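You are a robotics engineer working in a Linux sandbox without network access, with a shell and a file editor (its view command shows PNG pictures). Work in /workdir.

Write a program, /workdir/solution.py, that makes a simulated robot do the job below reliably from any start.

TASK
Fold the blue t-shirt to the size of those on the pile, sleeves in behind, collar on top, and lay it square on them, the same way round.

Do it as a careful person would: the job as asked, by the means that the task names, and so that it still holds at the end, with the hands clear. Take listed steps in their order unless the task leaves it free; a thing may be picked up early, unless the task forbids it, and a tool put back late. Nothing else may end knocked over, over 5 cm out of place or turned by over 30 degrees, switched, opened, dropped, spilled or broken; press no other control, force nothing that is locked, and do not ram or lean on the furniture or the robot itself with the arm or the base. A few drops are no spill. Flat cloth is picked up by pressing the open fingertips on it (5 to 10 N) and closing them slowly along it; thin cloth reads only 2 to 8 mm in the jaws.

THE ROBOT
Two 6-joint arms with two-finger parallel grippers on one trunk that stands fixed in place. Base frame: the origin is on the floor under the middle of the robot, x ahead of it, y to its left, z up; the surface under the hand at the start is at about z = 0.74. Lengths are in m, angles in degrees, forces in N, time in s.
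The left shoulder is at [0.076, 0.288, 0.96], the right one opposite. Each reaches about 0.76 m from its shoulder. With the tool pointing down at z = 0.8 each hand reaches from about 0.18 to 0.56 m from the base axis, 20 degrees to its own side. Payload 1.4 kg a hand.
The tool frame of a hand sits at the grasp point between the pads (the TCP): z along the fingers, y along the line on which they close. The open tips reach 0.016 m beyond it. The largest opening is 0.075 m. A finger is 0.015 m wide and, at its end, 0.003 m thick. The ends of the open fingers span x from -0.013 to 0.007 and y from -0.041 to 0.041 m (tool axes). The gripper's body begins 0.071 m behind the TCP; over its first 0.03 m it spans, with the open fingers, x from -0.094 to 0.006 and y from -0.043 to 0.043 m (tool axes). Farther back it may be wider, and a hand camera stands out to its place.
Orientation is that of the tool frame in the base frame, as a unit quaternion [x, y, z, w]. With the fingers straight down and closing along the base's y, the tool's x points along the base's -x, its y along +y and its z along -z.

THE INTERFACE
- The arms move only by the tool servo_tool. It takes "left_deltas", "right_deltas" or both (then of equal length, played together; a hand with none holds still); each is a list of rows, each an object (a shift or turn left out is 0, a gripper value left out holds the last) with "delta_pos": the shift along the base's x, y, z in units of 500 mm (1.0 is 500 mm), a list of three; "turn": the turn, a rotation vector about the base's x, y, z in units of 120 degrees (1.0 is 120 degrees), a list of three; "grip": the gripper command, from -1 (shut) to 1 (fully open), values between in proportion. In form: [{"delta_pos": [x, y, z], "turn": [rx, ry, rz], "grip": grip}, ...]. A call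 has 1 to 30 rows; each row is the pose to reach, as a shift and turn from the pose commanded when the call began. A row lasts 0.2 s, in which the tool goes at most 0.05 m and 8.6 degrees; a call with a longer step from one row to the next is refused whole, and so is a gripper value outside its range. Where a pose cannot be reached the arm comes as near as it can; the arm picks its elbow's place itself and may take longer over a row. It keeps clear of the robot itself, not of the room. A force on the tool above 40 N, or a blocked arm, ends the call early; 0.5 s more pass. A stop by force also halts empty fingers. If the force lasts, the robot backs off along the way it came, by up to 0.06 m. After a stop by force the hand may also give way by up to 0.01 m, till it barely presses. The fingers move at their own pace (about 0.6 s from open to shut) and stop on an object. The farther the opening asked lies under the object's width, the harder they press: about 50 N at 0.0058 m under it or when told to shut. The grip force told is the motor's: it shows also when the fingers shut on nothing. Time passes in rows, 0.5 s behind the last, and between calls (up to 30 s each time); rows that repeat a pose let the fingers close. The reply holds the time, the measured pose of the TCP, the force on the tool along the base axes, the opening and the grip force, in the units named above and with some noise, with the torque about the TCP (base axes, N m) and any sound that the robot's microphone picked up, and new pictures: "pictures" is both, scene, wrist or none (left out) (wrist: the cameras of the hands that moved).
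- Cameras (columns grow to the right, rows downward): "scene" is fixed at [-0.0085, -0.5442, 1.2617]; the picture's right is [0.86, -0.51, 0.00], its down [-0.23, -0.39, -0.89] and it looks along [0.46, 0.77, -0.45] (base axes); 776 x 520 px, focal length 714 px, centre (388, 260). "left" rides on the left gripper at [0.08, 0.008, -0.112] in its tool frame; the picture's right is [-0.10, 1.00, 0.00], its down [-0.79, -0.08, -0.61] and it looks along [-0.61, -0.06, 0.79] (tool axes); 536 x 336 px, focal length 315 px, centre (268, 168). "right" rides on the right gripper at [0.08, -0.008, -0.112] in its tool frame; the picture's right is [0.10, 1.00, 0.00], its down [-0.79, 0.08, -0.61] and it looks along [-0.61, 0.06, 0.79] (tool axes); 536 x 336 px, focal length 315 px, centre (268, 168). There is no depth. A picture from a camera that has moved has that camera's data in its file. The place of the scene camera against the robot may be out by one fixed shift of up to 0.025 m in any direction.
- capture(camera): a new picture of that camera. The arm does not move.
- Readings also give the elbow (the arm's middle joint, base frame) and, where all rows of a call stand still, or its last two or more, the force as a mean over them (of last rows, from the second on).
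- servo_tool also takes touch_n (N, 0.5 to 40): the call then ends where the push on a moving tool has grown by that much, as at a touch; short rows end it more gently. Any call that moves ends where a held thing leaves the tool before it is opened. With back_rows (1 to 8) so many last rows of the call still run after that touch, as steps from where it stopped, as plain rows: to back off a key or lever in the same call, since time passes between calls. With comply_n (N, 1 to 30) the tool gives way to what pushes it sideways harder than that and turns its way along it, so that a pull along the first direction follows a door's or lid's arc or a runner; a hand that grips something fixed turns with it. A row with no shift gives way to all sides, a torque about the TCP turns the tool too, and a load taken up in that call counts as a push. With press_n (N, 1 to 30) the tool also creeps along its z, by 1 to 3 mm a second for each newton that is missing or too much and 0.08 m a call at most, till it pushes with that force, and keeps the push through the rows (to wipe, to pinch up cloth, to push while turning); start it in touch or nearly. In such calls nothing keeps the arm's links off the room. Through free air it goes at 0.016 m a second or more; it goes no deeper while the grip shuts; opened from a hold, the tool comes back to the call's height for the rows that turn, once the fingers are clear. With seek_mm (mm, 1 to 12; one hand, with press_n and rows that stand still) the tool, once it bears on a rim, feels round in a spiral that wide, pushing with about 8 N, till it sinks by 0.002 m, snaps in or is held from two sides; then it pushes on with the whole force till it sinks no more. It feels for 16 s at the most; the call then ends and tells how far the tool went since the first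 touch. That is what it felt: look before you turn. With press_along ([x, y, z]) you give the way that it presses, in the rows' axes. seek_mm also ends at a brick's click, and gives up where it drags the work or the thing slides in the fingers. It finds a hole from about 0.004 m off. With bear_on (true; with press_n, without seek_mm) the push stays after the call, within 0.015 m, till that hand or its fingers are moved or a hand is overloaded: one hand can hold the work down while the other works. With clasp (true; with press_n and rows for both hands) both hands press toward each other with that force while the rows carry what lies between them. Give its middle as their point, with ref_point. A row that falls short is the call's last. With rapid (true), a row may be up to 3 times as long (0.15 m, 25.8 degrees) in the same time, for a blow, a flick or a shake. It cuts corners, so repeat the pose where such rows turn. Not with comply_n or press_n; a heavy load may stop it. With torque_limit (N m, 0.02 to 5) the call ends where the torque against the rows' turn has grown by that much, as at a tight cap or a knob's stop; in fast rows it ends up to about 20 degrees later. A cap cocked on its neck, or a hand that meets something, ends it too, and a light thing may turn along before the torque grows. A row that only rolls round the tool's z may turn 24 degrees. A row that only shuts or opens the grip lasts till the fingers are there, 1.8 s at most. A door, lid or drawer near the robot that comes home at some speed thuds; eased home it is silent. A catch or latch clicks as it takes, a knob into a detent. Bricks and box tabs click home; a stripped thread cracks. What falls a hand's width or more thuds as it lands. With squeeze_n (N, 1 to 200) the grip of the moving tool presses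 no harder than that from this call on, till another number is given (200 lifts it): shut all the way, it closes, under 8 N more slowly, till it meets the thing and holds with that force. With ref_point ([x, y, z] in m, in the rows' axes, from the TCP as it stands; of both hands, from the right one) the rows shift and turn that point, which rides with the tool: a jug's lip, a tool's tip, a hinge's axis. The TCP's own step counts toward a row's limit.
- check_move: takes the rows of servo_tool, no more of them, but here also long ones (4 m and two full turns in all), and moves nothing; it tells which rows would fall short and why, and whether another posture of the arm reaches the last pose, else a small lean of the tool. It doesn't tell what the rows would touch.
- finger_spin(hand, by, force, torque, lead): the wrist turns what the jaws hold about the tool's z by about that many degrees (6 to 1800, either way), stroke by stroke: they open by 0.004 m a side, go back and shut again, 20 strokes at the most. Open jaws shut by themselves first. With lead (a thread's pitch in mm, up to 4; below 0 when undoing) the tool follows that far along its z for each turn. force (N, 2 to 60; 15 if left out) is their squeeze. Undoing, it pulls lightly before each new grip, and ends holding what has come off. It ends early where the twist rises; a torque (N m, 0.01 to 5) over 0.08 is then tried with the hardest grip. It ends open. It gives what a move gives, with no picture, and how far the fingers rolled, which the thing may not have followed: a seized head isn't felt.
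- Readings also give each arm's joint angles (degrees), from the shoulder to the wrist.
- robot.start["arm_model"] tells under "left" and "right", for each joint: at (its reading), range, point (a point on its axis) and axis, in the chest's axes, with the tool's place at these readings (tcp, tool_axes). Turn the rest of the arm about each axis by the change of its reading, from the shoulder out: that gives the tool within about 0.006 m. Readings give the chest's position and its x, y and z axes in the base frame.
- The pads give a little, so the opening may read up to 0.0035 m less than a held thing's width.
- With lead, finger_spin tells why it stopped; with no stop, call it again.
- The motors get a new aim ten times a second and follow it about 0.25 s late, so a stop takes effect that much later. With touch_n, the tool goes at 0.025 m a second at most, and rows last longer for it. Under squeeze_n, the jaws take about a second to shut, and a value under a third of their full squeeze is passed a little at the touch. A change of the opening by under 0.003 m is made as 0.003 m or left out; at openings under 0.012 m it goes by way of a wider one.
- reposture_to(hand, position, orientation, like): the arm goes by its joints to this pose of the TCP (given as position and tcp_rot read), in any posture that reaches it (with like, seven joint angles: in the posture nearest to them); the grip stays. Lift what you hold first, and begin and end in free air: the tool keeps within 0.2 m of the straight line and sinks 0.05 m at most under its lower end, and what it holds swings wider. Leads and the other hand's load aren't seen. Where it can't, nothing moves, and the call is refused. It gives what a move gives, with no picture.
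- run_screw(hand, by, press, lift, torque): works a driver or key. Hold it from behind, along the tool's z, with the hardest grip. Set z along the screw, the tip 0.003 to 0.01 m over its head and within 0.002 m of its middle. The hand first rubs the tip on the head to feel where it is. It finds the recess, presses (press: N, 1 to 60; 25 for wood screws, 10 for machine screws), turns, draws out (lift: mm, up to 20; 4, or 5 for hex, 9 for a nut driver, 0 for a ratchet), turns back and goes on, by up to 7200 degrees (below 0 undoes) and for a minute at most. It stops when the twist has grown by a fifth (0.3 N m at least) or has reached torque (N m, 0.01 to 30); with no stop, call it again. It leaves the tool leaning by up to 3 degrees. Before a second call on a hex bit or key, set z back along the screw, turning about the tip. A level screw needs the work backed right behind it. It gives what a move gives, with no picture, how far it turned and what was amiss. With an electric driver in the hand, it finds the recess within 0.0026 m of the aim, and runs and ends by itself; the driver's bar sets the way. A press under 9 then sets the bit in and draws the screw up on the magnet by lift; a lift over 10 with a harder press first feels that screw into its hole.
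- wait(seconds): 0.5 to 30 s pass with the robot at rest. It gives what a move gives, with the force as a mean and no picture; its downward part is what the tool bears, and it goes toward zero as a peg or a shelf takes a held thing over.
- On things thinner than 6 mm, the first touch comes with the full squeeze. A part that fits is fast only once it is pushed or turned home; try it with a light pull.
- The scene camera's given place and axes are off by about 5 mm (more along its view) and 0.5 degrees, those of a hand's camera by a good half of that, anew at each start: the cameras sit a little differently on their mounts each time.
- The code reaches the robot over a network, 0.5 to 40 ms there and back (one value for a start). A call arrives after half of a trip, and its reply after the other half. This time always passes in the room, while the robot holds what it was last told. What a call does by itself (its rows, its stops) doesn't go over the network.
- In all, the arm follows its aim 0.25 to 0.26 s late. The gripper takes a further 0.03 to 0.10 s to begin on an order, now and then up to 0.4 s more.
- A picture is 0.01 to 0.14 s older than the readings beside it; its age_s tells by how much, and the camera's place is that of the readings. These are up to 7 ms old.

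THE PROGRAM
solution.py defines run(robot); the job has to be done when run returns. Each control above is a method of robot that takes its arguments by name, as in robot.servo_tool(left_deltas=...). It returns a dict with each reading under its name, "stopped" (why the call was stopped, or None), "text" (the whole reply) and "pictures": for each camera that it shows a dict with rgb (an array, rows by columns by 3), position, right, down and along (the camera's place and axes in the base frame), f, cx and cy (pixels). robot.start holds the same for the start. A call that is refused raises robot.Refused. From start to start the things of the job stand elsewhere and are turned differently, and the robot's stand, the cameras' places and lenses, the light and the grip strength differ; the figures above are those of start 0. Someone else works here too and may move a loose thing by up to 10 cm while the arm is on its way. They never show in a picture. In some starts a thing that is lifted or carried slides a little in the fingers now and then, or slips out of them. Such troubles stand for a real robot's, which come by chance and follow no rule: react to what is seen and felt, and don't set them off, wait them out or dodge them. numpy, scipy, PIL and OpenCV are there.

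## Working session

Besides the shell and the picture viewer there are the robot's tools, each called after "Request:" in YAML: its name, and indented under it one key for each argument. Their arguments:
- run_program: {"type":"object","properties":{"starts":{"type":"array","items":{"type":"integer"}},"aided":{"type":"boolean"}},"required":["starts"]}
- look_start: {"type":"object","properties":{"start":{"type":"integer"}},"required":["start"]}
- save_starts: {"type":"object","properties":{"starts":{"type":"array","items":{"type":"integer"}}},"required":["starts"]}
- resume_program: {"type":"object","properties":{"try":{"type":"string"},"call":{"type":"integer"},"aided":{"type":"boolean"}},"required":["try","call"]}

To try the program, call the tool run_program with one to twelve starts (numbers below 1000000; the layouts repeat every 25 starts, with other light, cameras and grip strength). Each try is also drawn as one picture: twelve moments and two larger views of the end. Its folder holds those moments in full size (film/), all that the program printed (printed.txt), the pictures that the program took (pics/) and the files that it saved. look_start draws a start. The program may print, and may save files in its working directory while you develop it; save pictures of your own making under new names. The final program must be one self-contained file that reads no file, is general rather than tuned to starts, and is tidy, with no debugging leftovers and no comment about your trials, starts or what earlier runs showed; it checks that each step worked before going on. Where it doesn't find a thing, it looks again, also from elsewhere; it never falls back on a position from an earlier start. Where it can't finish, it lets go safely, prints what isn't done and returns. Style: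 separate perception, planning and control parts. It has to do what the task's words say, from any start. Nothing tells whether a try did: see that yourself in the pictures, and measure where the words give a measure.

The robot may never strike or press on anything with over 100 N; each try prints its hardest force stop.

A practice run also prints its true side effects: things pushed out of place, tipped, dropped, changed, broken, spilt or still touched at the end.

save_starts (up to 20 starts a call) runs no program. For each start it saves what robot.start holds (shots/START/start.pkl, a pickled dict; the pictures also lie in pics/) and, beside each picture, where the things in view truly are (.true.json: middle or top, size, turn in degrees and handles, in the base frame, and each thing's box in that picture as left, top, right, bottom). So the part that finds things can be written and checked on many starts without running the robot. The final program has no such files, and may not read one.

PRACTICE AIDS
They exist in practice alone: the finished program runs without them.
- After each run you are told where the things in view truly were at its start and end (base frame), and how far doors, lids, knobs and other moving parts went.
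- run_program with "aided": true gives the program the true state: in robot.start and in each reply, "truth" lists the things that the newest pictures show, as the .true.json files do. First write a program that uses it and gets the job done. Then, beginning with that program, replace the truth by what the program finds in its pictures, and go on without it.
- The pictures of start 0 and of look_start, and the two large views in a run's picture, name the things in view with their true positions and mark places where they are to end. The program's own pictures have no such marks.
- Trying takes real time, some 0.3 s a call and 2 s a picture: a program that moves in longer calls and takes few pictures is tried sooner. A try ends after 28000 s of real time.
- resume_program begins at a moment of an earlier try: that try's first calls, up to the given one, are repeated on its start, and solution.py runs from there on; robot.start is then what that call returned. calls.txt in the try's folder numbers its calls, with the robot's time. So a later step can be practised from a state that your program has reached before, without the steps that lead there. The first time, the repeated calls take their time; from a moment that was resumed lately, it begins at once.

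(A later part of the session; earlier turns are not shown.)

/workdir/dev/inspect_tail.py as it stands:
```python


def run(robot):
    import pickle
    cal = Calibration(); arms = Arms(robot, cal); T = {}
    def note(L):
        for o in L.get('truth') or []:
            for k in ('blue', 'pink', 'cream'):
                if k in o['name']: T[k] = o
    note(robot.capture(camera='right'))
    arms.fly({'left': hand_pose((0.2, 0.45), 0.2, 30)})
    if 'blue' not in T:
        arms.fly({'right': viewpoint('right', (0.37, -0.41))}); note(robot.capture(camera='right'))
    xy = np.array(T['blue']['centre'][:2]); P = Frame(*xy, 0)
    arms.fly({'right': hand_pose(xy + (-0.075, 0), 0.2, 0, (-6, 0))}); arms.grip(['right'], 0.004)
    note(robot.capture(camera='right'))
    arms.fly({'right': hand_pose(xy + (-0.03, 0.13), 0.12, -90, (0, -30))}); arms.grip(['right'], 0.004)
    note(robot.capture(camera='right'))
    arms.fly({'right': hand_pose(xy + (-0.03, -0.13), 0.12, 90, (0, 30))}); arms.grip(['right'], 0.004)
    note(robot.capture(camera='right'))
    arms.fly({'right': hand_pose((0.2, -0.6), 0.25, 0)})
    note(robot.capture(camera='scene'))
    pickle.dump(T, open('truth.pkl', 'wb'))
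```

View /workdir/v/a.png

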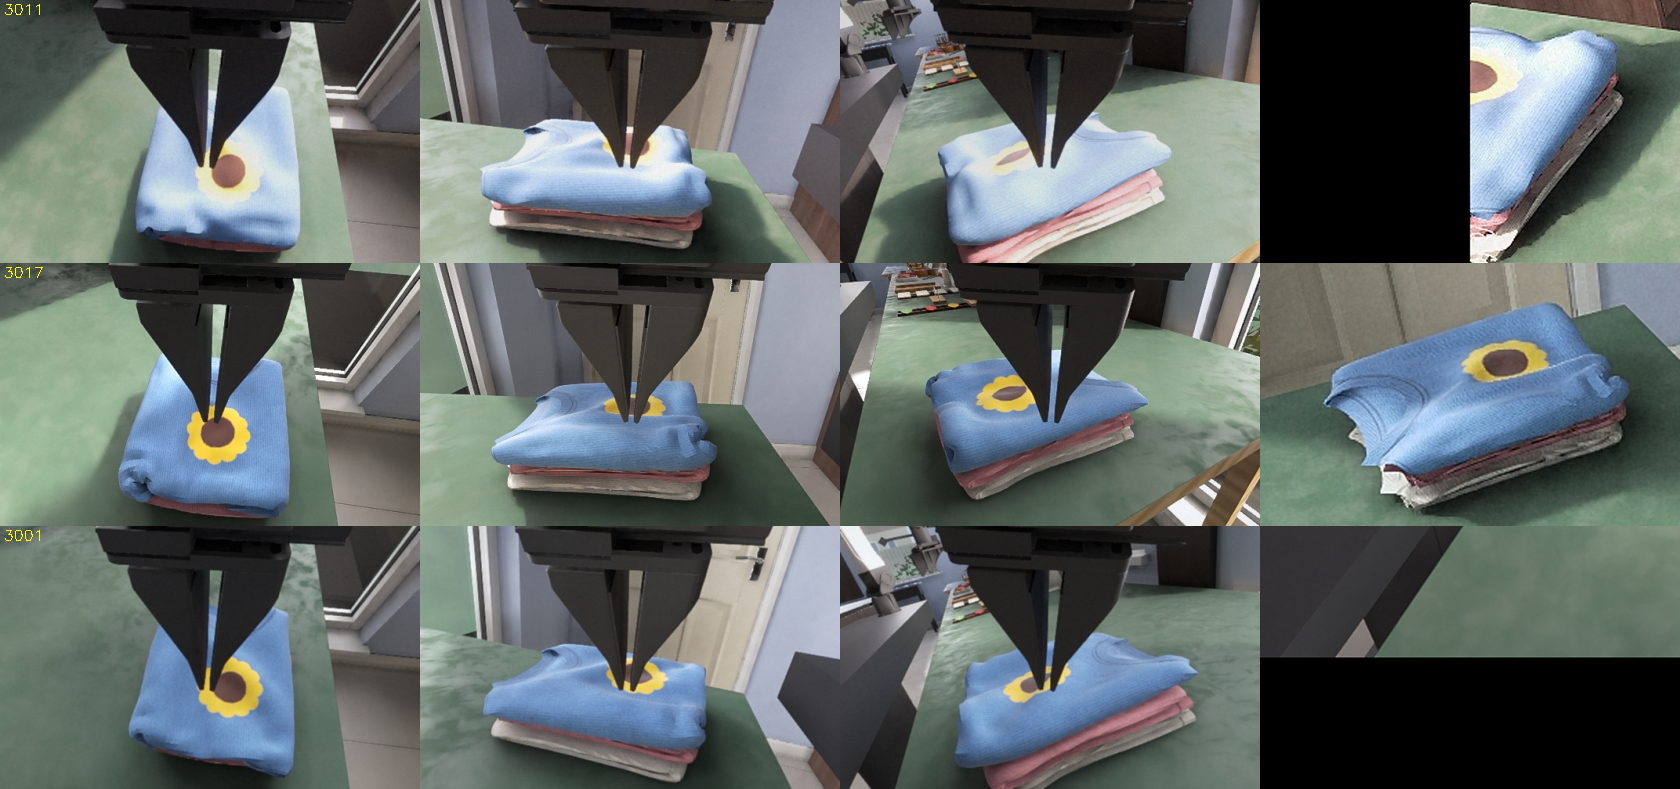

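```bash
cd /workdir && cmp solution.py runs/095_start3001/solution.py && echo same
```

```text
same
```

Request:
run_program:
  starts: [4024,51240,77795,123442,200011,314151,400007,555553,654325,777714,888896,999919]

```text
start 4024: the program ran to its end; ended at 179 s after 82 calls; force stops 0; side effects: none; picture: runs/100_start4024/film.png
truly, at the start (base frame, m): blue t-shirt middle [0.466, -0.068, 0.742], its own corners (two of the hem, then the upper outer ends) [[0.251, 0.12, 0.742], [0.22, -0.212, 0.742], [0.556, -0.329, 0.742], [0.604, 0.173, 0.743]], the middle of its top edge [0.668, -0.087, 0.742], 100% lying open; folded pink t-shirt middle [0.327, -0.485, 0.771], turned -89.0 degrees; folded cream t-shirt middle [0.337, -0.481, 0.75], turned -91.0 degrees; yellow beech leaf middle [0.367, 0.37, 0.753], turned -90.0 degrees; leaf rest middle [0.325, 0.37, 0.746], turned -90.0 degrees; press lid middle [0.452, 0.37, 0.758], turned -90.0 degrees
truly, at the end (base frame, m): blue t-shirt middle [0.32, -0.476, 0.793], its own corners (two of the hem, then the upper outer ends) [[0.42, -0.433, 0.783], [0.408, -0.474, 0.783], [0.341, -0.416, 0.783], [0.322, -0.51, 0.791]], the middle of its top edge [0.433, -0.482, 0.789], 28% lying open; red oak leaf middle [0.282, 0.37, 0.753], turned -90.0 degrees; green salal leaf middle [0.197, 0.37, 0.753], turned -90.0 degrees; leaf rest middle [0.325, 0.37, 0.746], turned -90.0 degrees; folded pink t-shirt middle [0.328, -0.482, 0.771], turned -89.0 degrees; press lid middle [0.452, 0.37, 0.758], turned -90.0 degrees; press base middle [0.332, 0.58, 0.769], turned -90.0 degrees; wing nut middle [0.447, 0.535, 0.75], turned -90.0 degrees
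Done: the t-shirt lies folded on the pile.

start 51240: the program ran to its end; ended at 184 s after 84 calls; force stops 0; side effects: none; picture: runs/100_start51240/film.png
truly, at the start (base frame, m): blue t-shirt middle [0.445, -0.135, 0.742], its own corners (two of the hem, then the upper outer ends) [[0.186, -0.016, 0.742], [0.25, -0.343, 0.742], [0.607, -0.36, 0.743], [0.508, 0.135, 0.743]], the middle of its top edge [0.644, -0.095, 0.742], 100% lying open; folded pink t-shirt middle [0.327, -0.535, 0.771], turned -89.0 degrees; red oak leaf middle [0.282, 0.32, 0.753], turned -90.0 degrees; folded cream t-shirt middle [0.337, -0.531, 0.75], turned -91.0 degrees; leaf rest middle [0.325, 0.32, 0.746], turned -90.0 degrees; yellow beech leaf middle [0.367, 0.32, 0.753], turned -90.0 degrees; press lid middle [0.452, 0.32, 0.758], turned -90.0 degrees
truly, at the end (base frame, m): blue t-shirt middle [0.318, -0.539, 0.792], its own corners (two of the hem, then the upper outer ends) [[0.422, -0.505, 0.783], [0.399, -0.534, 0.783], [0.344, -0.477, 0.783], [0.334, -0.581, 0.791]], the middle of its top edge [0.434, -0.55, 0.784], 28% lying open; red oak leaf middle [0.282, 0.32, 0.753], turned -90.0 degrees; leaf rest middle [0.325, 0.32, 0.746], turned -90.0 degrees; yellow beech leaf middle [0.367, 0.32, 0.753], turned -90.0 degrees; folded pink t-shirt middle [0.334, -0.539, 0.771], turned -89.0 degrees; press base middle [0.332, 0.53, 0.769], turned -90.0 degrees; folded cream t-shirt middle [0.344, -0.542, 0.75], turned -91.0 degrees; wing nut middle [0.447, 0.485, 0.75], turned -90.0 degrees
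Done: the t-shirt lies folded on the pile.

start 77795: the program ran to its end; ended at 180 s after 83 calls; force stops 0; side effects: none; picture: runs/100_start77795/film.png
truly, at the start (base frame, m): blue t-shirt middle [0.415, -0.062, 0.742], its own corners (two of the hem, then the upper outer ends) [[0.182, 0.102, 0.742], [0.185, -0.231, 0.742], [0.532, -0.313, 0.743], [0.527, 0.192, 0.743]], the middle of its top edge [0.618, -0.06, 0.742], 100% lying open; folded pink t-shirt middle [0.327, -0.485, 0.771], turned -89.0 degrees; folded cream t-shirt middle [0.337, -0.481, 0.75], turned -91.0 degrees; red oak leaf middle [0.282, 0.37, 0.753], turned -90.0 degrees; green salal leaf middle [0.197, 0.37, 0.753], turned -90.0 degrees; leaf rest middle [0.325, 0.37, 0.746], turned -90.0 degrees; yellow beech leaf middle [0.367, 0.37, 0.753], turned -90.0 degrees; press lid middle [0.452, 0.37, 0.758], turned -90.0 degrees
truly, at the end (base frame, m): blue t-shirt middle [0.319, -0.477, 0.792], its own corners (two of the hem, then the upper outer ends) [[0.411, -0.454, 0.783], [0.404, -0.468, 0.783], [0.34, -0.413, 0.783], [0.325, -0.513, 0.791]], the middle of its top edge [0.437, -0.488, 0.783], 28% lying open; red oak leaf middle [0.282, 0.37, 0.753], turned -90.0 degrees; green salal leaf middle [0.197, 0.37, 0.753], turned -90.0 degrees; leaf rest middle [0.325, 0.37, 0.746], turned -90.0 degrees; yellow beech leaf middle [0.367, 0.37, 0.753], turned -90.0 degrees; folded pink t-shirt middle [0.329, -0.482, 0.771], turned -88.0 degrees; folded cream t-shirt middle [0.34, -0.482, 0.75], turned -90.0 degrees; press lid middle [0.452, 0.37, 0.758], turned -90.0 degrees
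Done: the t-shirt lies folded on the pile.

start 123442: the program ran to its end; ended at 179 s after 81 calls; force stops 0; side effects: none; picture: runs/100_start123442/film.png
truly, at the start (base frame, m): blue t-shirt middle [0.495, -0.076, 0.742], its own corners (two of the hem, then the upper outer ends) [[0.231, 0.032, 0.742], [0.309, -0.291, 0.742], [0.665, -0.294, 0.743], [0.548, 0.197, 0.743]], the middle of its top edge [0.692, -0.028, 0.742], 100% lying open; red oak leaf middle [0.332, 0.37, 0.753], turned -90.0 degrees; folded pink t-shirt middle [0.377, -0.485, 0.771], turned -89.0 degrees; leaf rest middle [0.375, 0.37, 0.746], turned -90.0 degrees; green salal leaf middle [0.247, 0.37, 0.753], turned -90.0 degrees; yellow beech leaf middle [0.417, 0.37, 0.753], turned -90.0 degrees; folded cream t-shirt middle [0.387, -0.481, 0.75], turned -91.0 degrees; press lid middle [0.502, 0.37, 0.758], turned -90.0 degrees
truly, at the end (base frame, m): blue t-shirt middle [0.371, -0.481, 0.793], its own corners (two of the hem, then the upper outer ends) [[0.46, -0.457, 0.783], [0.456, -0.479, 0.783], [0.393, -0.423, 0.782], [0.381, -0.524, 0.793]], the middle of its top edge [0.487, -0.488, 0.785], 28% lying open; green salal leaf middle [0.247, 0.37, 0.753], turned -90.0 degrees; red oak leaf middle [0.332, 0.37, 0.753], turned -90.0 degrees; leaf rest middle [0.375, 0.37, 0.746], turned -90.0 degrees; yellow beech leaf middle [0.417, 0.37, 0.753], turned -90.0 degrees; folded pink t-shirt middle [0.38, -0.481, 0.771], turned -88.0 degrees; folded cream t-shirt middle [0.393, -0.482, 0.75], turned -90.0 degrees
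Done: the t-shirt lies folded on the pile.

start 200011: the program ran to its end; ended at 178 s after 81 calls; force stops 0; side effects: none; picture: runs/100_start200011/film.png
truly, at the start (base frame, m): blue t-shirt middle [0.501, -0.017, 0.742], its own corners (two of the hem, then the upper outer ends) [[0.248, 0.114, 0.742], [0.296, -0.215, 0.742], [0.651, -0.25, 0.743], [0.578, 0.249, 0.743]], the middle of its top edge [0.702, 0.012, 0.742], 100% lying open; red oak leaf middle [0.332, 0.42, 0.753], turned -90.0 degrees; yellow beech leaf middle [0.417, 0.42, 0.753], turned -90.0 degrees; leaf rest middle [0.375, 0.42, 0.746], turned -90.0 degrees; green salal leaf middle [0.247, 0.42, 0.753], turned -90.0 degrees; press lid middle [0.502, 0.42, 0.758], turned -90.0 degrees; folded pink t-shirt middle [0.377, -0.435, 0.771], turned -89.0 degrees; folded cream t-shirt middle [0.387, -0.431, 0.75], turned -91.0 degrees
truly, at the end (base frame, m): blue t-shirt middle [0.361, -0.431, 0.792], its own corners (two of the hem, then the upper outer ends) [[0.457, -0.406, 0.783], [0.443, -0.425, 0.783], [0.381, -0.369, 0.783], [0.384, -0.462, 0.791]], the middle of its top edge [0.477, -0.44, 0.784], 28% lying open; green salal leaf middle [0.247, 0.42, 0.753], turned -90.0 degrees; red oak leaf middle [0.332, 0.42, 0.753], turned -90.0 degrees; folded pink t-shirt middle [0.373, -0.438, 0.771], turned -88.0 degrees; leaf rest middle [0.375, 0.42, 0.746], turned -90.0 degrees; folded cream t-shirt middle [0.385, -0.435, 0.75], turned -89.0 degrees
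Done: the t-shirt lies folded on the pile.

start 314151: the program ran to its end; ended at 177 s after 82 calls; force stops 0; side effects: none; picture: runs/100_start314151/film.png
truly, at the start (base frame, m): blue t-shirt middle [0.505, 0.049, 0.742], its own corners (two of the hem, then the upper outer ends) [[0.247, 0.17, 0.742], [0.309, -0.157, 0.742], [0.665, -0.177, 0.743], [0.571, 0.319, 0.743]], the middle of its top edge [0.704, 0.087, 0.742], 100% lying open; folded pink t-shirt middle [0.377, -0.385, 0.771], turned -89.0 degrees; folded cream t-shirt middle [0.387, -0.38, 0.75], turned -91.0 degrees; red oak leaf middle [0.332, 0.47, 0.753], turned -90.0 degrees; green salal leaf middle [0.247, 0.47, 0.753], turned -90.0 degrees; leaf rest middle [0.374, 0.47, 0.746], turned -90.0 degrees; yellow beech leaf middle [0.417, 0.47, 0.753], turned -90.0 degrees; press lid middle [0.502, 0.47, 0.758], turned -90.0 degrees
truly, at the end (base frame, m): blue t-shirt middle [0.367, -0.387, 0.792], its own corners (two of the hem, then the upper outer ends) [[0.456, -0.368, 0.783], [0.46, -0.391, 0.783], [0.396, -0.33, 0.783], [0.373, -0.429, 0.791]], the middle of its top edge [0.483, -0.388, 0.783], 28% lying open; folded pink t-shirt middle [0.375, -0.388, 0.771], turned -89.0 degrees; folded cream t-shirt middle [0.387, -0.388, 0.75], turned -89.0 degrees; green salal leaf middle [0.247, 0.47, 0.753], turned -90.0 degrees; red oak leaf middle [0.332, 0.47, 0.753], turned -90.0 degrees; leaf rest middle [0.374, 0.47, 0.746], turned -90.0 degrees; yellow beech leaf middle [0.417, 0.47, 0.753], turned -90.0 degrees; press lid middle [0.502, 0.47, 0.758], turned -90.0 degrees; press base middle [0.382, 0.68, 0.769], turned -90.0 degrees
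Done: the t-shirt lies folded on the pile.

start 400007: the program ran to its end; ended at 185 s after 82 calls; force stops 0; side effects: none; picture: runs/100_start400007/film.png
truly, at the start (base frame, m): blue t-shirt middle [0.431, -0.103, 0.742], its own corners (two of the hem, then the upper outer ends) [[0.182, 0.036, 0.742], [0.22, -0.295, 0.742], [0.574, -0.341, 0.743], [0.516, 0.16, 0.743]], the middle of its top edge [0.633, -0.08, 0.742], 100% lying open; folded pink t-shirt middle [0.377, -0.485, 0.771], turned -89.0 degrees; folded cream t-shirt middle [0.387, -0.481, 0.75], turned -91.0 degrees; red oak leaf middle [0.332, 0.37, 0.753], turned -90.0 degrees; leaf rest middle [0.375, 0.37, 0.746], turned -90.0 degrees; yellow beech leaf middle [0.417, 0.37, 0.753], turned -90.0 degrees; press lid middle [0.502, 0.37, 0.758], turned -90.0 degrees
truly, at the end (base frame, m): blue t-shirt middle [0.365, -0.479, 0.793], its own corners (two of the hem, then the upper outer ends) [[0.458, -0.456, 0.783], [0.453, -0.48, 0.783], [0.393, -0.418, 0.783], [0.371, -0.517, 0.791]], the middle of its top edge [0.482, -0.488, 0.783], 28% lying open; folded pink t-shirt middle [0.375, -0.483, 0.771], turned -90.0 degrees; folded cream t-shirt middle [0.384, -0.482, 0.75], turned -90.0 degrees
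Done: the t-shirt lies folded on the pile.

start 555553: the program ran to its end; ended at 180 s after 84 calls; force stops 0; side effects: none; picture: runs/100_start555553/film.png
truly, at the start (base frame, m): blue t-shirt middle [0.513, 0.104, 0.742], its own corners (two of the hem, then the upper outer ends) [[0.233, 0.159, 0.742], [0.371, -0.144, 0.742], [0.722, -0.078, 0.743], [0.512, 0.381, 0.743]], the middle of its top edge [0.697, 0.188, 0.742], 100% lying open; red oak leaf middle [0.332, 0.52, 0.753], turned -90.0 degrees; green salal leaf middle [0.247, 0.52, 0.753], turned -90.0 degrees; leaf rest middle [0.374, 0.52, 0.746], turned -90.0 degrees; yellow beech leaf middle [0.417, 0.52, 0.753], turned -90.0 degrees; folded pink t-shirt middle [0.377, -0.335, 0.771], turned -89.0 degrees; folded cream t-shirt middle [0.387, -0.33, 0.75], turned -91.0 degrees; press lid middle [0.502, 0.52, 0.758], turned -90.0 degrees
truly, at the end (base frame, m): blue t-shirt middle [0.367, -0.335, 0.792], its own corners (two of the hem, then the upper outer ends) [[0.45, -0.323, 0.783], [0.456, -0.342, 0.783], [0.4, -0.281, 0.783], [0.379, -0.381, 0.791]], the middle of its top edge [0.486, -0.333, 0.783], 30% lying open; folded pink t-shirt middle [0.375, -0.338, 0.771], turned -89.0 degrees; folded cream t-shirt middle [0.386, -0.338, 0.75], turned -90.0 degrees; green salal leaf middle [0.247, 0.52, 0.753], turned -90.0 degrees; red oak leaf middle [0.332, 0.52, 0.753], turned -90.0 degrees; leaf rest middle [0.374, 0.52, 0.746], turned -90.0 degrees
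Done: the t-shirt lies folded on the pile.

start 654325: the program ran to its end; ended at 178 s after 83 calls; force stops 0; side effects: none; picture: runs/100_start654325/film.png
truly, at the start (base frame, m): blue t-shirt middle [0.448, -0.034, 0.742], its own corners (two of the hem, then the upper outer ends) [[0.205, 0.116, 0.742], [0.229, -0.216, 0.742], [0.581, -0.277, 0.743], [0.545, 0.226, 0.743]], the middle of its top edge [0.65, -0.019, 0.742], 100% lying open; yellow beech leaf middle [0.367, 0.37, 0.753], turned -90.0 degrees; leaf rest middle [0.325, 0.37, 0.746], turned -90.0 degrees; folded pink t-shirt middle [0.327, -0.485, 0.771], turned -89.0 degrees; press lid middle [0.452, 0.37, 0.758], turned -90.0 degrees; folded cream t-shirt middle [0.337, -0.481, 0.75], turned -91.0 degrees
truly, at the end (base frame, m): blue t-shirt middle [0.316, -0.483, 0.792], its own corners (two of the hem, then the upper outer ends) [[0.409, -0.455, 0.783], [0.407, -0.487, 0.783], [0.342, -0.425, 0.783], [0.324, -0.517, 0.791]], the middle of its top edge [0.431, -0.486, 0.783], 29% lying open; red oak leaf middle [0.282, 0.37, 0.753], turned -90.0 degrees; green salal leaf middle [0.197, 0.37, 0.753], turned -90.0 degrees; leaf rest middle [0.325, 0.37, 0.746], turned -90.0 degrees; yellow beech leaf middle [0.367, 0.37, 0.753], turned -90.0 degrees; folded pink t-shirt middle [0.323, -0.484, 0.771], turned -89.0 degrees; press lid middle [0.452, 0.37, 0.758], turned -90.0 degrees; press base middle [0.332, 0.58, 0.769], turned -90.0 degrees; wing nut middle [0.447, 0.535, 0.75], turned -90.0 degrees
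Done: the t-shirt lies folded on the pile.

start 777714: the program ran to its end; ended at 179 s after 82 calls; force stops 0; side effects: none; picture: runs/100_start777714/film.png
truly, at the start (base frame, m): blue t-shirt middle [0.524, 0.033, 0.742], its own corners (two of the hem, then the upper outer ends) [[0.298, 0.207, 0.742], [0.287, -0.126, 0.742], [0.63, -0.223, 0.743], [0.647, 0.281, 0.743]], the middle of its top edge [0.727, 0.026, 0.742], 100% lying open; folded pink t-shirt middle [0.427, -0.385, 0.771], turned -89.0 degrees; folded cream t-shirt middle [0.437, -0.381, 0.75], turned -91.0 degrees; green salal leaf middle [0.297, 0.47, 0.753], turned -90.0 degrees; red oak leaf middle [0.382, 0.47, 0.753], turned -90.0 degrees; leaf rest middle [0.425, 0.47, 0.746], turned -90.0 degrees; yellow beech leaf middle [0.467, 0.47, 0.753], turned -90.0 degrees
truly, at the end (base frame, m): blue t-shirt middle [0.408, -0.385, 0.793], its own corners (two of the hem, then the upper outer ends) [[0.502, -0.361, 0.783], [0.491, -0.379, 0.783], [0.422, -0.321, 0.783], [0.422, -0.417, 0.791]], the middle of its top edge [0.526, -0.394, 0.785], 28% lying open; folded pink t-shirt middle [0.423, -0.388, 0.771], turned -88.0 degrees; green salal leaf middle [0.297, 0.47, 0.753], turned -90.0 degrees; folded cream t-shirt middle [0.436, -0.386, 0.75], turned -89.0 degrees; red oak leaf middle [0.382, 0.47, 0.753], turned -90.0 degrees; leaf rest middle [0.425, 0.47, 0.746], turned -90.0 degrees; yellow beech leaf middle [0.467, 0.47, 0.753], turned -90.0 degrees; press lid middle [0.552, 0.47, 0.758], turned -90.0 degrees
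Done: the t-shirt lies folded on the pile.

start 888896: the program ran to its end; ended at 179 s after 82 calls; force stops 0; side effects: none; picture: runs/100_start888896/film.png
truly, at the start (base frame, m): blue t-shirt middle [0.451, -0.008, 0.742], its own corners (two of the hem, then the upper outer ends) [[0.229, 0.17, 0.742], [0.211, -0.162, 0.742], [0.552, -0.266, 0.743], [0.579, 0.238, 0.743]], the middle of its top edge [0.654, -0.019, 0.742], 100% lying open; folded pink t-shirt middle [0.327, -0.435, 0.771], turned -89.0 degrees; folded cream t-shirt middle [0.337, -0.431, 0.75], turned -91.0 degrees; red oak leaf middle [0.282, 0.42, 0.753], turned -90.0 degrees; yellow beech leaf middle [0.367, 0.42, 0.753], turned -90.0 degrees; leaf rest middle [0.325, 0.42, 0.746], turned -90.0 degrees; green salal leaf middle [0.197, 0.42, 0.753], turned -90.0 degrees; press lid middle [0.452, 0.42, 0.758], turned -90.0 degrees
truly, at the end (base frame, m): blue t-shirt middle [0.315, -0.433, 0.792], its own corners (two of the hem, then the upper outer ends) [[0.412, -0.405, 0.783], [0.4, -0.438, 0.783], [0.33, -0.375, 0.783], [0.341, -0.474, 0.791]], the middle of its top edge [0.432, -0.438, 0.783], 28% lying open; folded pink t-shirt middle [0.33, -0.436, 0.771], turned -90.0 degrees; red oak leaf middle [0.282, 0.42, 0.753], turned -90.0 degrees; green salal leaf middle [0.197, 0.42, 0.753], turned -90.0 degrees; leaf rest middle [0.325, 0.42, 0.746], turned -90.0 degrees; folded cream t-shirt middle [0.34, -0.436, 0.75], turned -90.0 degrees; yellow beech leaf middle [0.367, 0.42, 0.753], turned -90.0 degrees; press lid middle [0.452, 0.42, 0.758], turned -90.0 degrees
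Done: the t-shirt lies folded on the pile.

start 999919: the program ran to its end; ended at 179 s after 83 calls; force stops 0; side effects: none; picture: runs/100_start999919/film.png
truly, at the start (base frame, m): blue t-shirt middle [0.451, -0.012, 0.742], its own corners (two of the hem, then the upper outer ends) [[0.2, 0.122, 0.742], [0.244, -0.208, 0.742], [0.598, -0.247, 0.743], [0.531, 0.253, 0.743]], the middle of its top edge [0.652, 0.015, 0.742], 100% lying open; folded pink t-shirt middle [0.377, -0.485, 0.771], turned -89.0 degrees; folded cream t-shirt middle [0.387, -0.481, 0.75], turned -91.0 degrees; red oak leaf middle [0.332, 0.37, 0.753], turned -90.0 degrees; leaf rest middle [0.375, 0.37, 0.746], turned -90.0 degrees; yellow beech leaf middle [0.417, 0.37, 0.753], turned -90.0 degrees; press lid middle [0.502, 0.37, 0.758], turned -90.0 degrees
truly, at the end (base frame, m): blue t-shirt middle [0.37, -0.484, 0.792], its own corners (two of the hem, then the upper outer ends) [[0.455, -0.47, 0.783], [0.46, -0.497, 0.783], [0.399, -0.427, 0.783], [0.39, -0.532, 0.791]], the middle of its top edge [0.488, -0.483, 0.783], 28% lying open; folded pink t-shirt middle [0.38, -0.487, 0.771], turned -89.0 degrees; folded cream t-shirt middle [0.392, -0.487, 0.75], turned -90.0 degrees
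Done: the t-shirt lies folded on the pile.
```

Request:
save_starts:
  starts: [4024,51240,77795,123442,200011,314151,400007,555553,654325,777714,888896,999919]

```text
shots/4024: start.pkl, pics/000_scene.true.json, pics/000_right.true.json, pics/000_left.true.json
shots/51240: start.pkl, pics/000_scene.true.json, pics/000_right.true.json, pics/000_left.true.json
shots/77795: start.pkl, pics/000_scene.true.json, pics/000_right.true.json, pics/000_left.true.json
shots/123442: start.pkl, pics/000_scene.true.json, pics/000_right.true.json, pics/000_left.true.json
shots/200011: start.pkl, pics/000_scene.true.json, pics/000_right.true.json, pics/000_left.true.json
shots/314151: start.pkl, pics/000_scene.true.json, pics/000_right.true.json, pics/000_left.true.json
shots/400007: start.pkl, pics/000_scene.true.json, pics/000_right.true.json, pics/000_left.true.json
shots/555553: start.pkl, pics/000_scene.true.json, pics/000_right.true.json, pics/000_left.true.json
shots/654325: start.pkl, pics/000_scene.true.json, pics/000_right.true.json, pics/000_left.true.json
shots/777714: start.pkl, pics/000_scene.true.json, pics/000_right.true.json, pics/000_left.true.json
shots/888896: start.pkl, pics/000_scene.true.json, pics/000_right.true.json, pics/000_left.true.json
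shots/999919: start.pkl, pics/000_scene.true.json, pics/000_right.true.json, pics/000_left.true.json
```

```bash
cd /workdir && rm -f v/a.png && python dev/fin.py 100
```

```text
4024 pics 21 overhang far,near,left,right [-3. -7.  8. -8.] neck [[110.0, -3.0, -6], [110.0, -7.0, -6]]
51240 pics 21 overhang far,near,left,right [-6.  5.  5. -5.] neck [[97.0, -1.0, -9], [109.0, -13.0, -9]]
77795 pics 21 overhang far,near,left,right [-3.  2. 11. -8.] neck [[114.0, -9.0, 12], [116.0, -15.0, -6]]
123442 pics 21 overhang far,near,left,right [-6. -1.  2. -5.] neck [[112.0, -6.0, 6], [113.0, -13.0, 6]]
200011 pics 21 overhang far,near,left,right [-6.  5.  8. -8.] neck [[112.0, -5.0, 12], [114.0, -12.0, -6]]
314151 pics 21 overhang far,near,left,right [-3. -1. -1. -2.] neck [[114.0, -2.0, 6], [115.0, -9.0, 6]]
400007 pics 21 overhang far,near,left,right [-9. -7.  5. -5.] neck [[115.0, -6.0, 6], [115.0, -10.0, -6]]
555553 pics 22 overhang far,near,left,right [-3. -1.  5. -5.] neck [[122.0, 3.0, 6], [123.0, -4.0, -9]]
654325 pics 21 overhang far,near,left,right [-3. -4.  8. -2.] neck [[115.0, -5.0, 6]]
777714 pics 21 overhang far,near,left,right [-0.  5. -1. -5.] neck [[111.0, -10.0, 9], [113.0, -20.0, 6]]
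888896 pics 21 overhang far,near,left,right [-9.  2.  2. -5.] neck [[109.0, -3.0, 6]]
999919 pics 21 overhang far,near,left,right [-3.  2. -1. -5.] neck [[104.0, 11.0, -3]]
```

View /workdir/v/a.png

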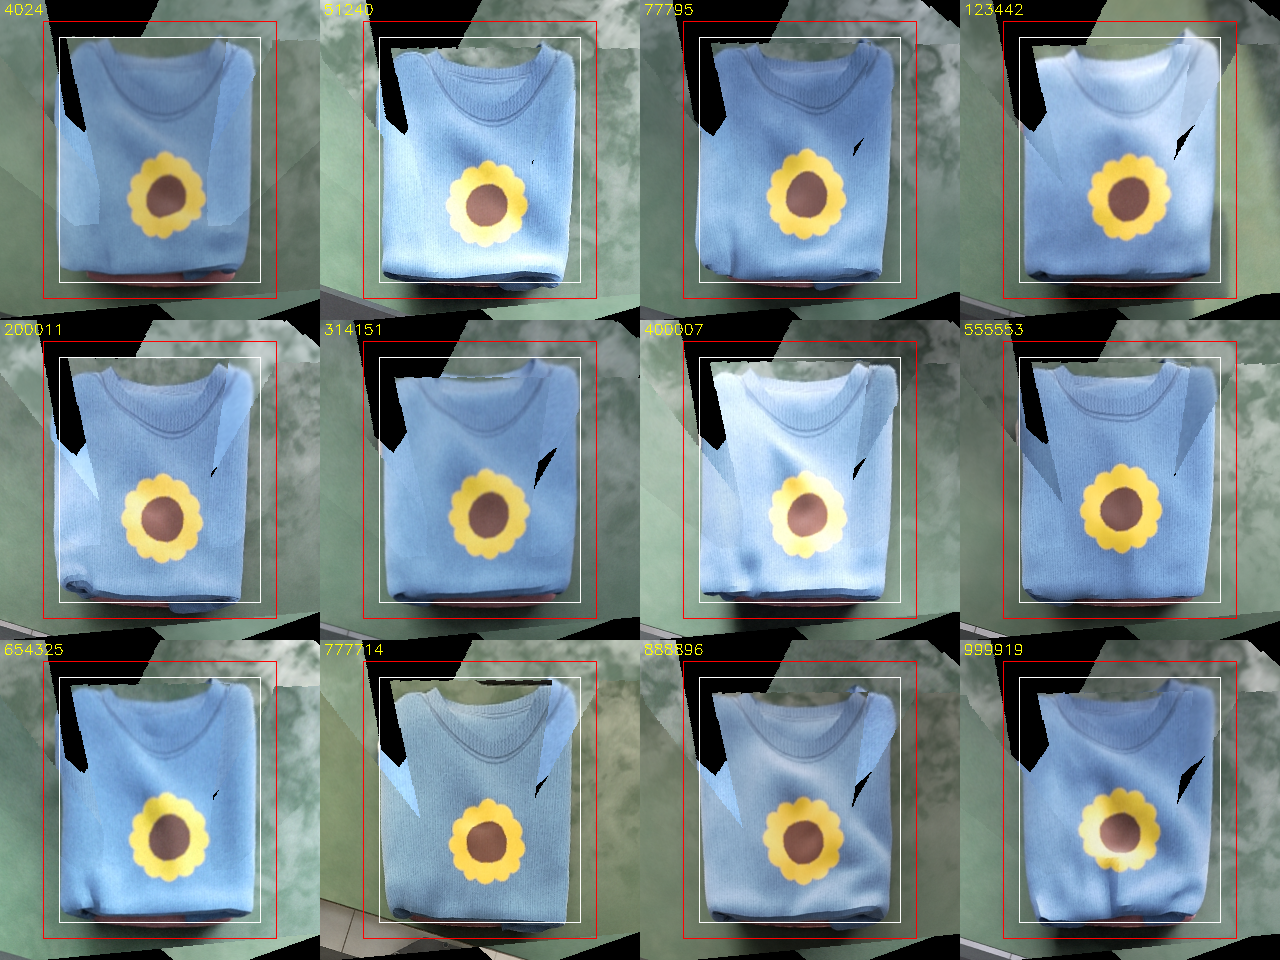

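```bash
cd /workdir && cat dev/final_082.py dev/inspect_tail.py > solution.py && tail -1 runs/100_start999919/calls.txt
```

```text
83 179.4 s servo_tool
```

Request:
resume_program:
  try: "100_start999919"
  call: 83
  aided: true

```text
start 999919: the program ran to its end; ended at 204 s after 14 calls; force stops 0; side effects: none; picture: runs/102_start999919/film.png
truly, at the start (base frame, m): blue t-shirt middle [0.451, -0.012, 0.742], its own corners (two of the hem, then the upper outer ends) [[0.2, 0.122, 0.742], [0.244, -0.208, 0.742], [0.598, -0.247, 0.743], [0.531, 0.253, 0.743]], the middle of its top edge [0.652, 0.015, 0.742], 100% lying open; folded pink t-shirt middle [0.377, -0.485, 0.771], turned -89.0 degrees; folded cream t-shirt middle [0.387, -0.481, 0.75], turned -91.0 degrees; red oak leaf middle [0.332, 0.37, 0.753], turned -90.0 degrees; leaf rest middle [0.375, 0.37, 0.746], turned -90.0 degrees; yellow beech leaf middle [0.417, 0.37, 0.753], turned -90.0 degrees; press lid middle [0.502, 0.37, 0.758], turned -90.0 degrees
truly, at the end (base frame, m): blue t-shirt middle [0.37, -0.484, 0.792], its own corners (two of the hem, then the upper outer ends) [[0.455, -0.47, 0.783], [0.46, -0.497, 0.783], [0.399, -0.427, 0.783], [0.39, -0.532, 0.791]], the middle of its top edge [0.488, -0.483, 0.783], 28% lying open; red oak leaf middle [0.332, 0.37, 0.753], turned -90.0 degrees; leaf rest middle [0.375, 0.37, 0.746], turned -90.0 degrees; yellow beech leaf middle [0.417, 0.37, 0.753], turned -90.0 degrees; folded pink t-shirt middle [0.38, -0.487, 0.771], turned -89.0 degrees; folded cream t-shirt middle [0.392, -0.487, 0.75], turned -90.0 degrees; press lid middle [0.502, 0.37, 0.758], turned -90.0 degrees
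```

```bash
cd /workdir && cp dev/final_082.py solution.py && rm -f v/a.png && W=420 python dev/insp.py 102 && cmp solution.py runs/100_start999919/solution.py && echo "solution.py is the tested file" && python -c "import solution" && grep -nE "open\(|pickle|truth|imwrite|imread|TODO|debug" solution.py; grep -n "print(" solution.py; grep -n "^import\|^from" solution.py
```

```text
999919 corners -115,82 -101,-79 94,96 103,-88 | worst off u 21 v 15 | neck 108,2 top 32 size None
solution.py is the tested file
1200:    print("Not done: " + "; ".join(undone) if undone else "Done: the t-shirt lies folded on the pile.")
9:import re
10:from typing import NamedTuple
12:import cv2
13:import numpy as np
14:from scipy.linalg import block_diag
15:from scipy.ndimage import gaussian_filter1d, map_coordinates, minimum_filter1d
16:from scipy.spatial.transform import Rotation
```

View /workdir/v/a.png

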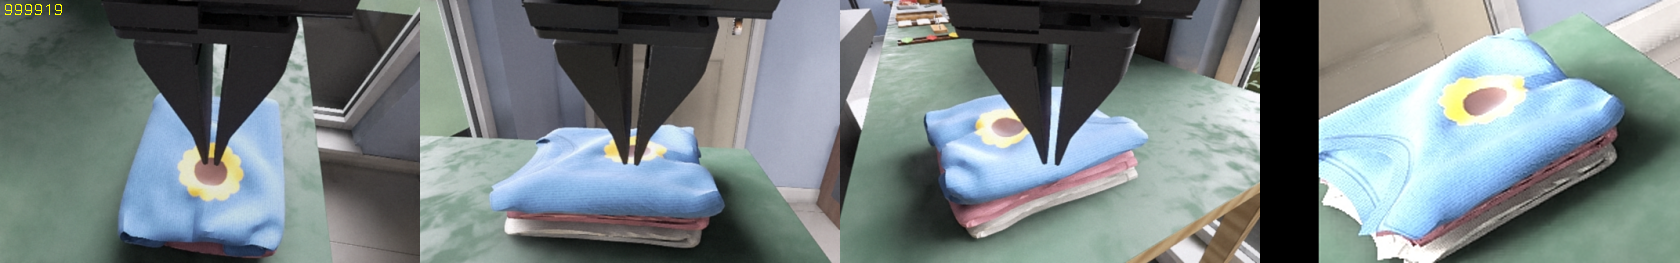

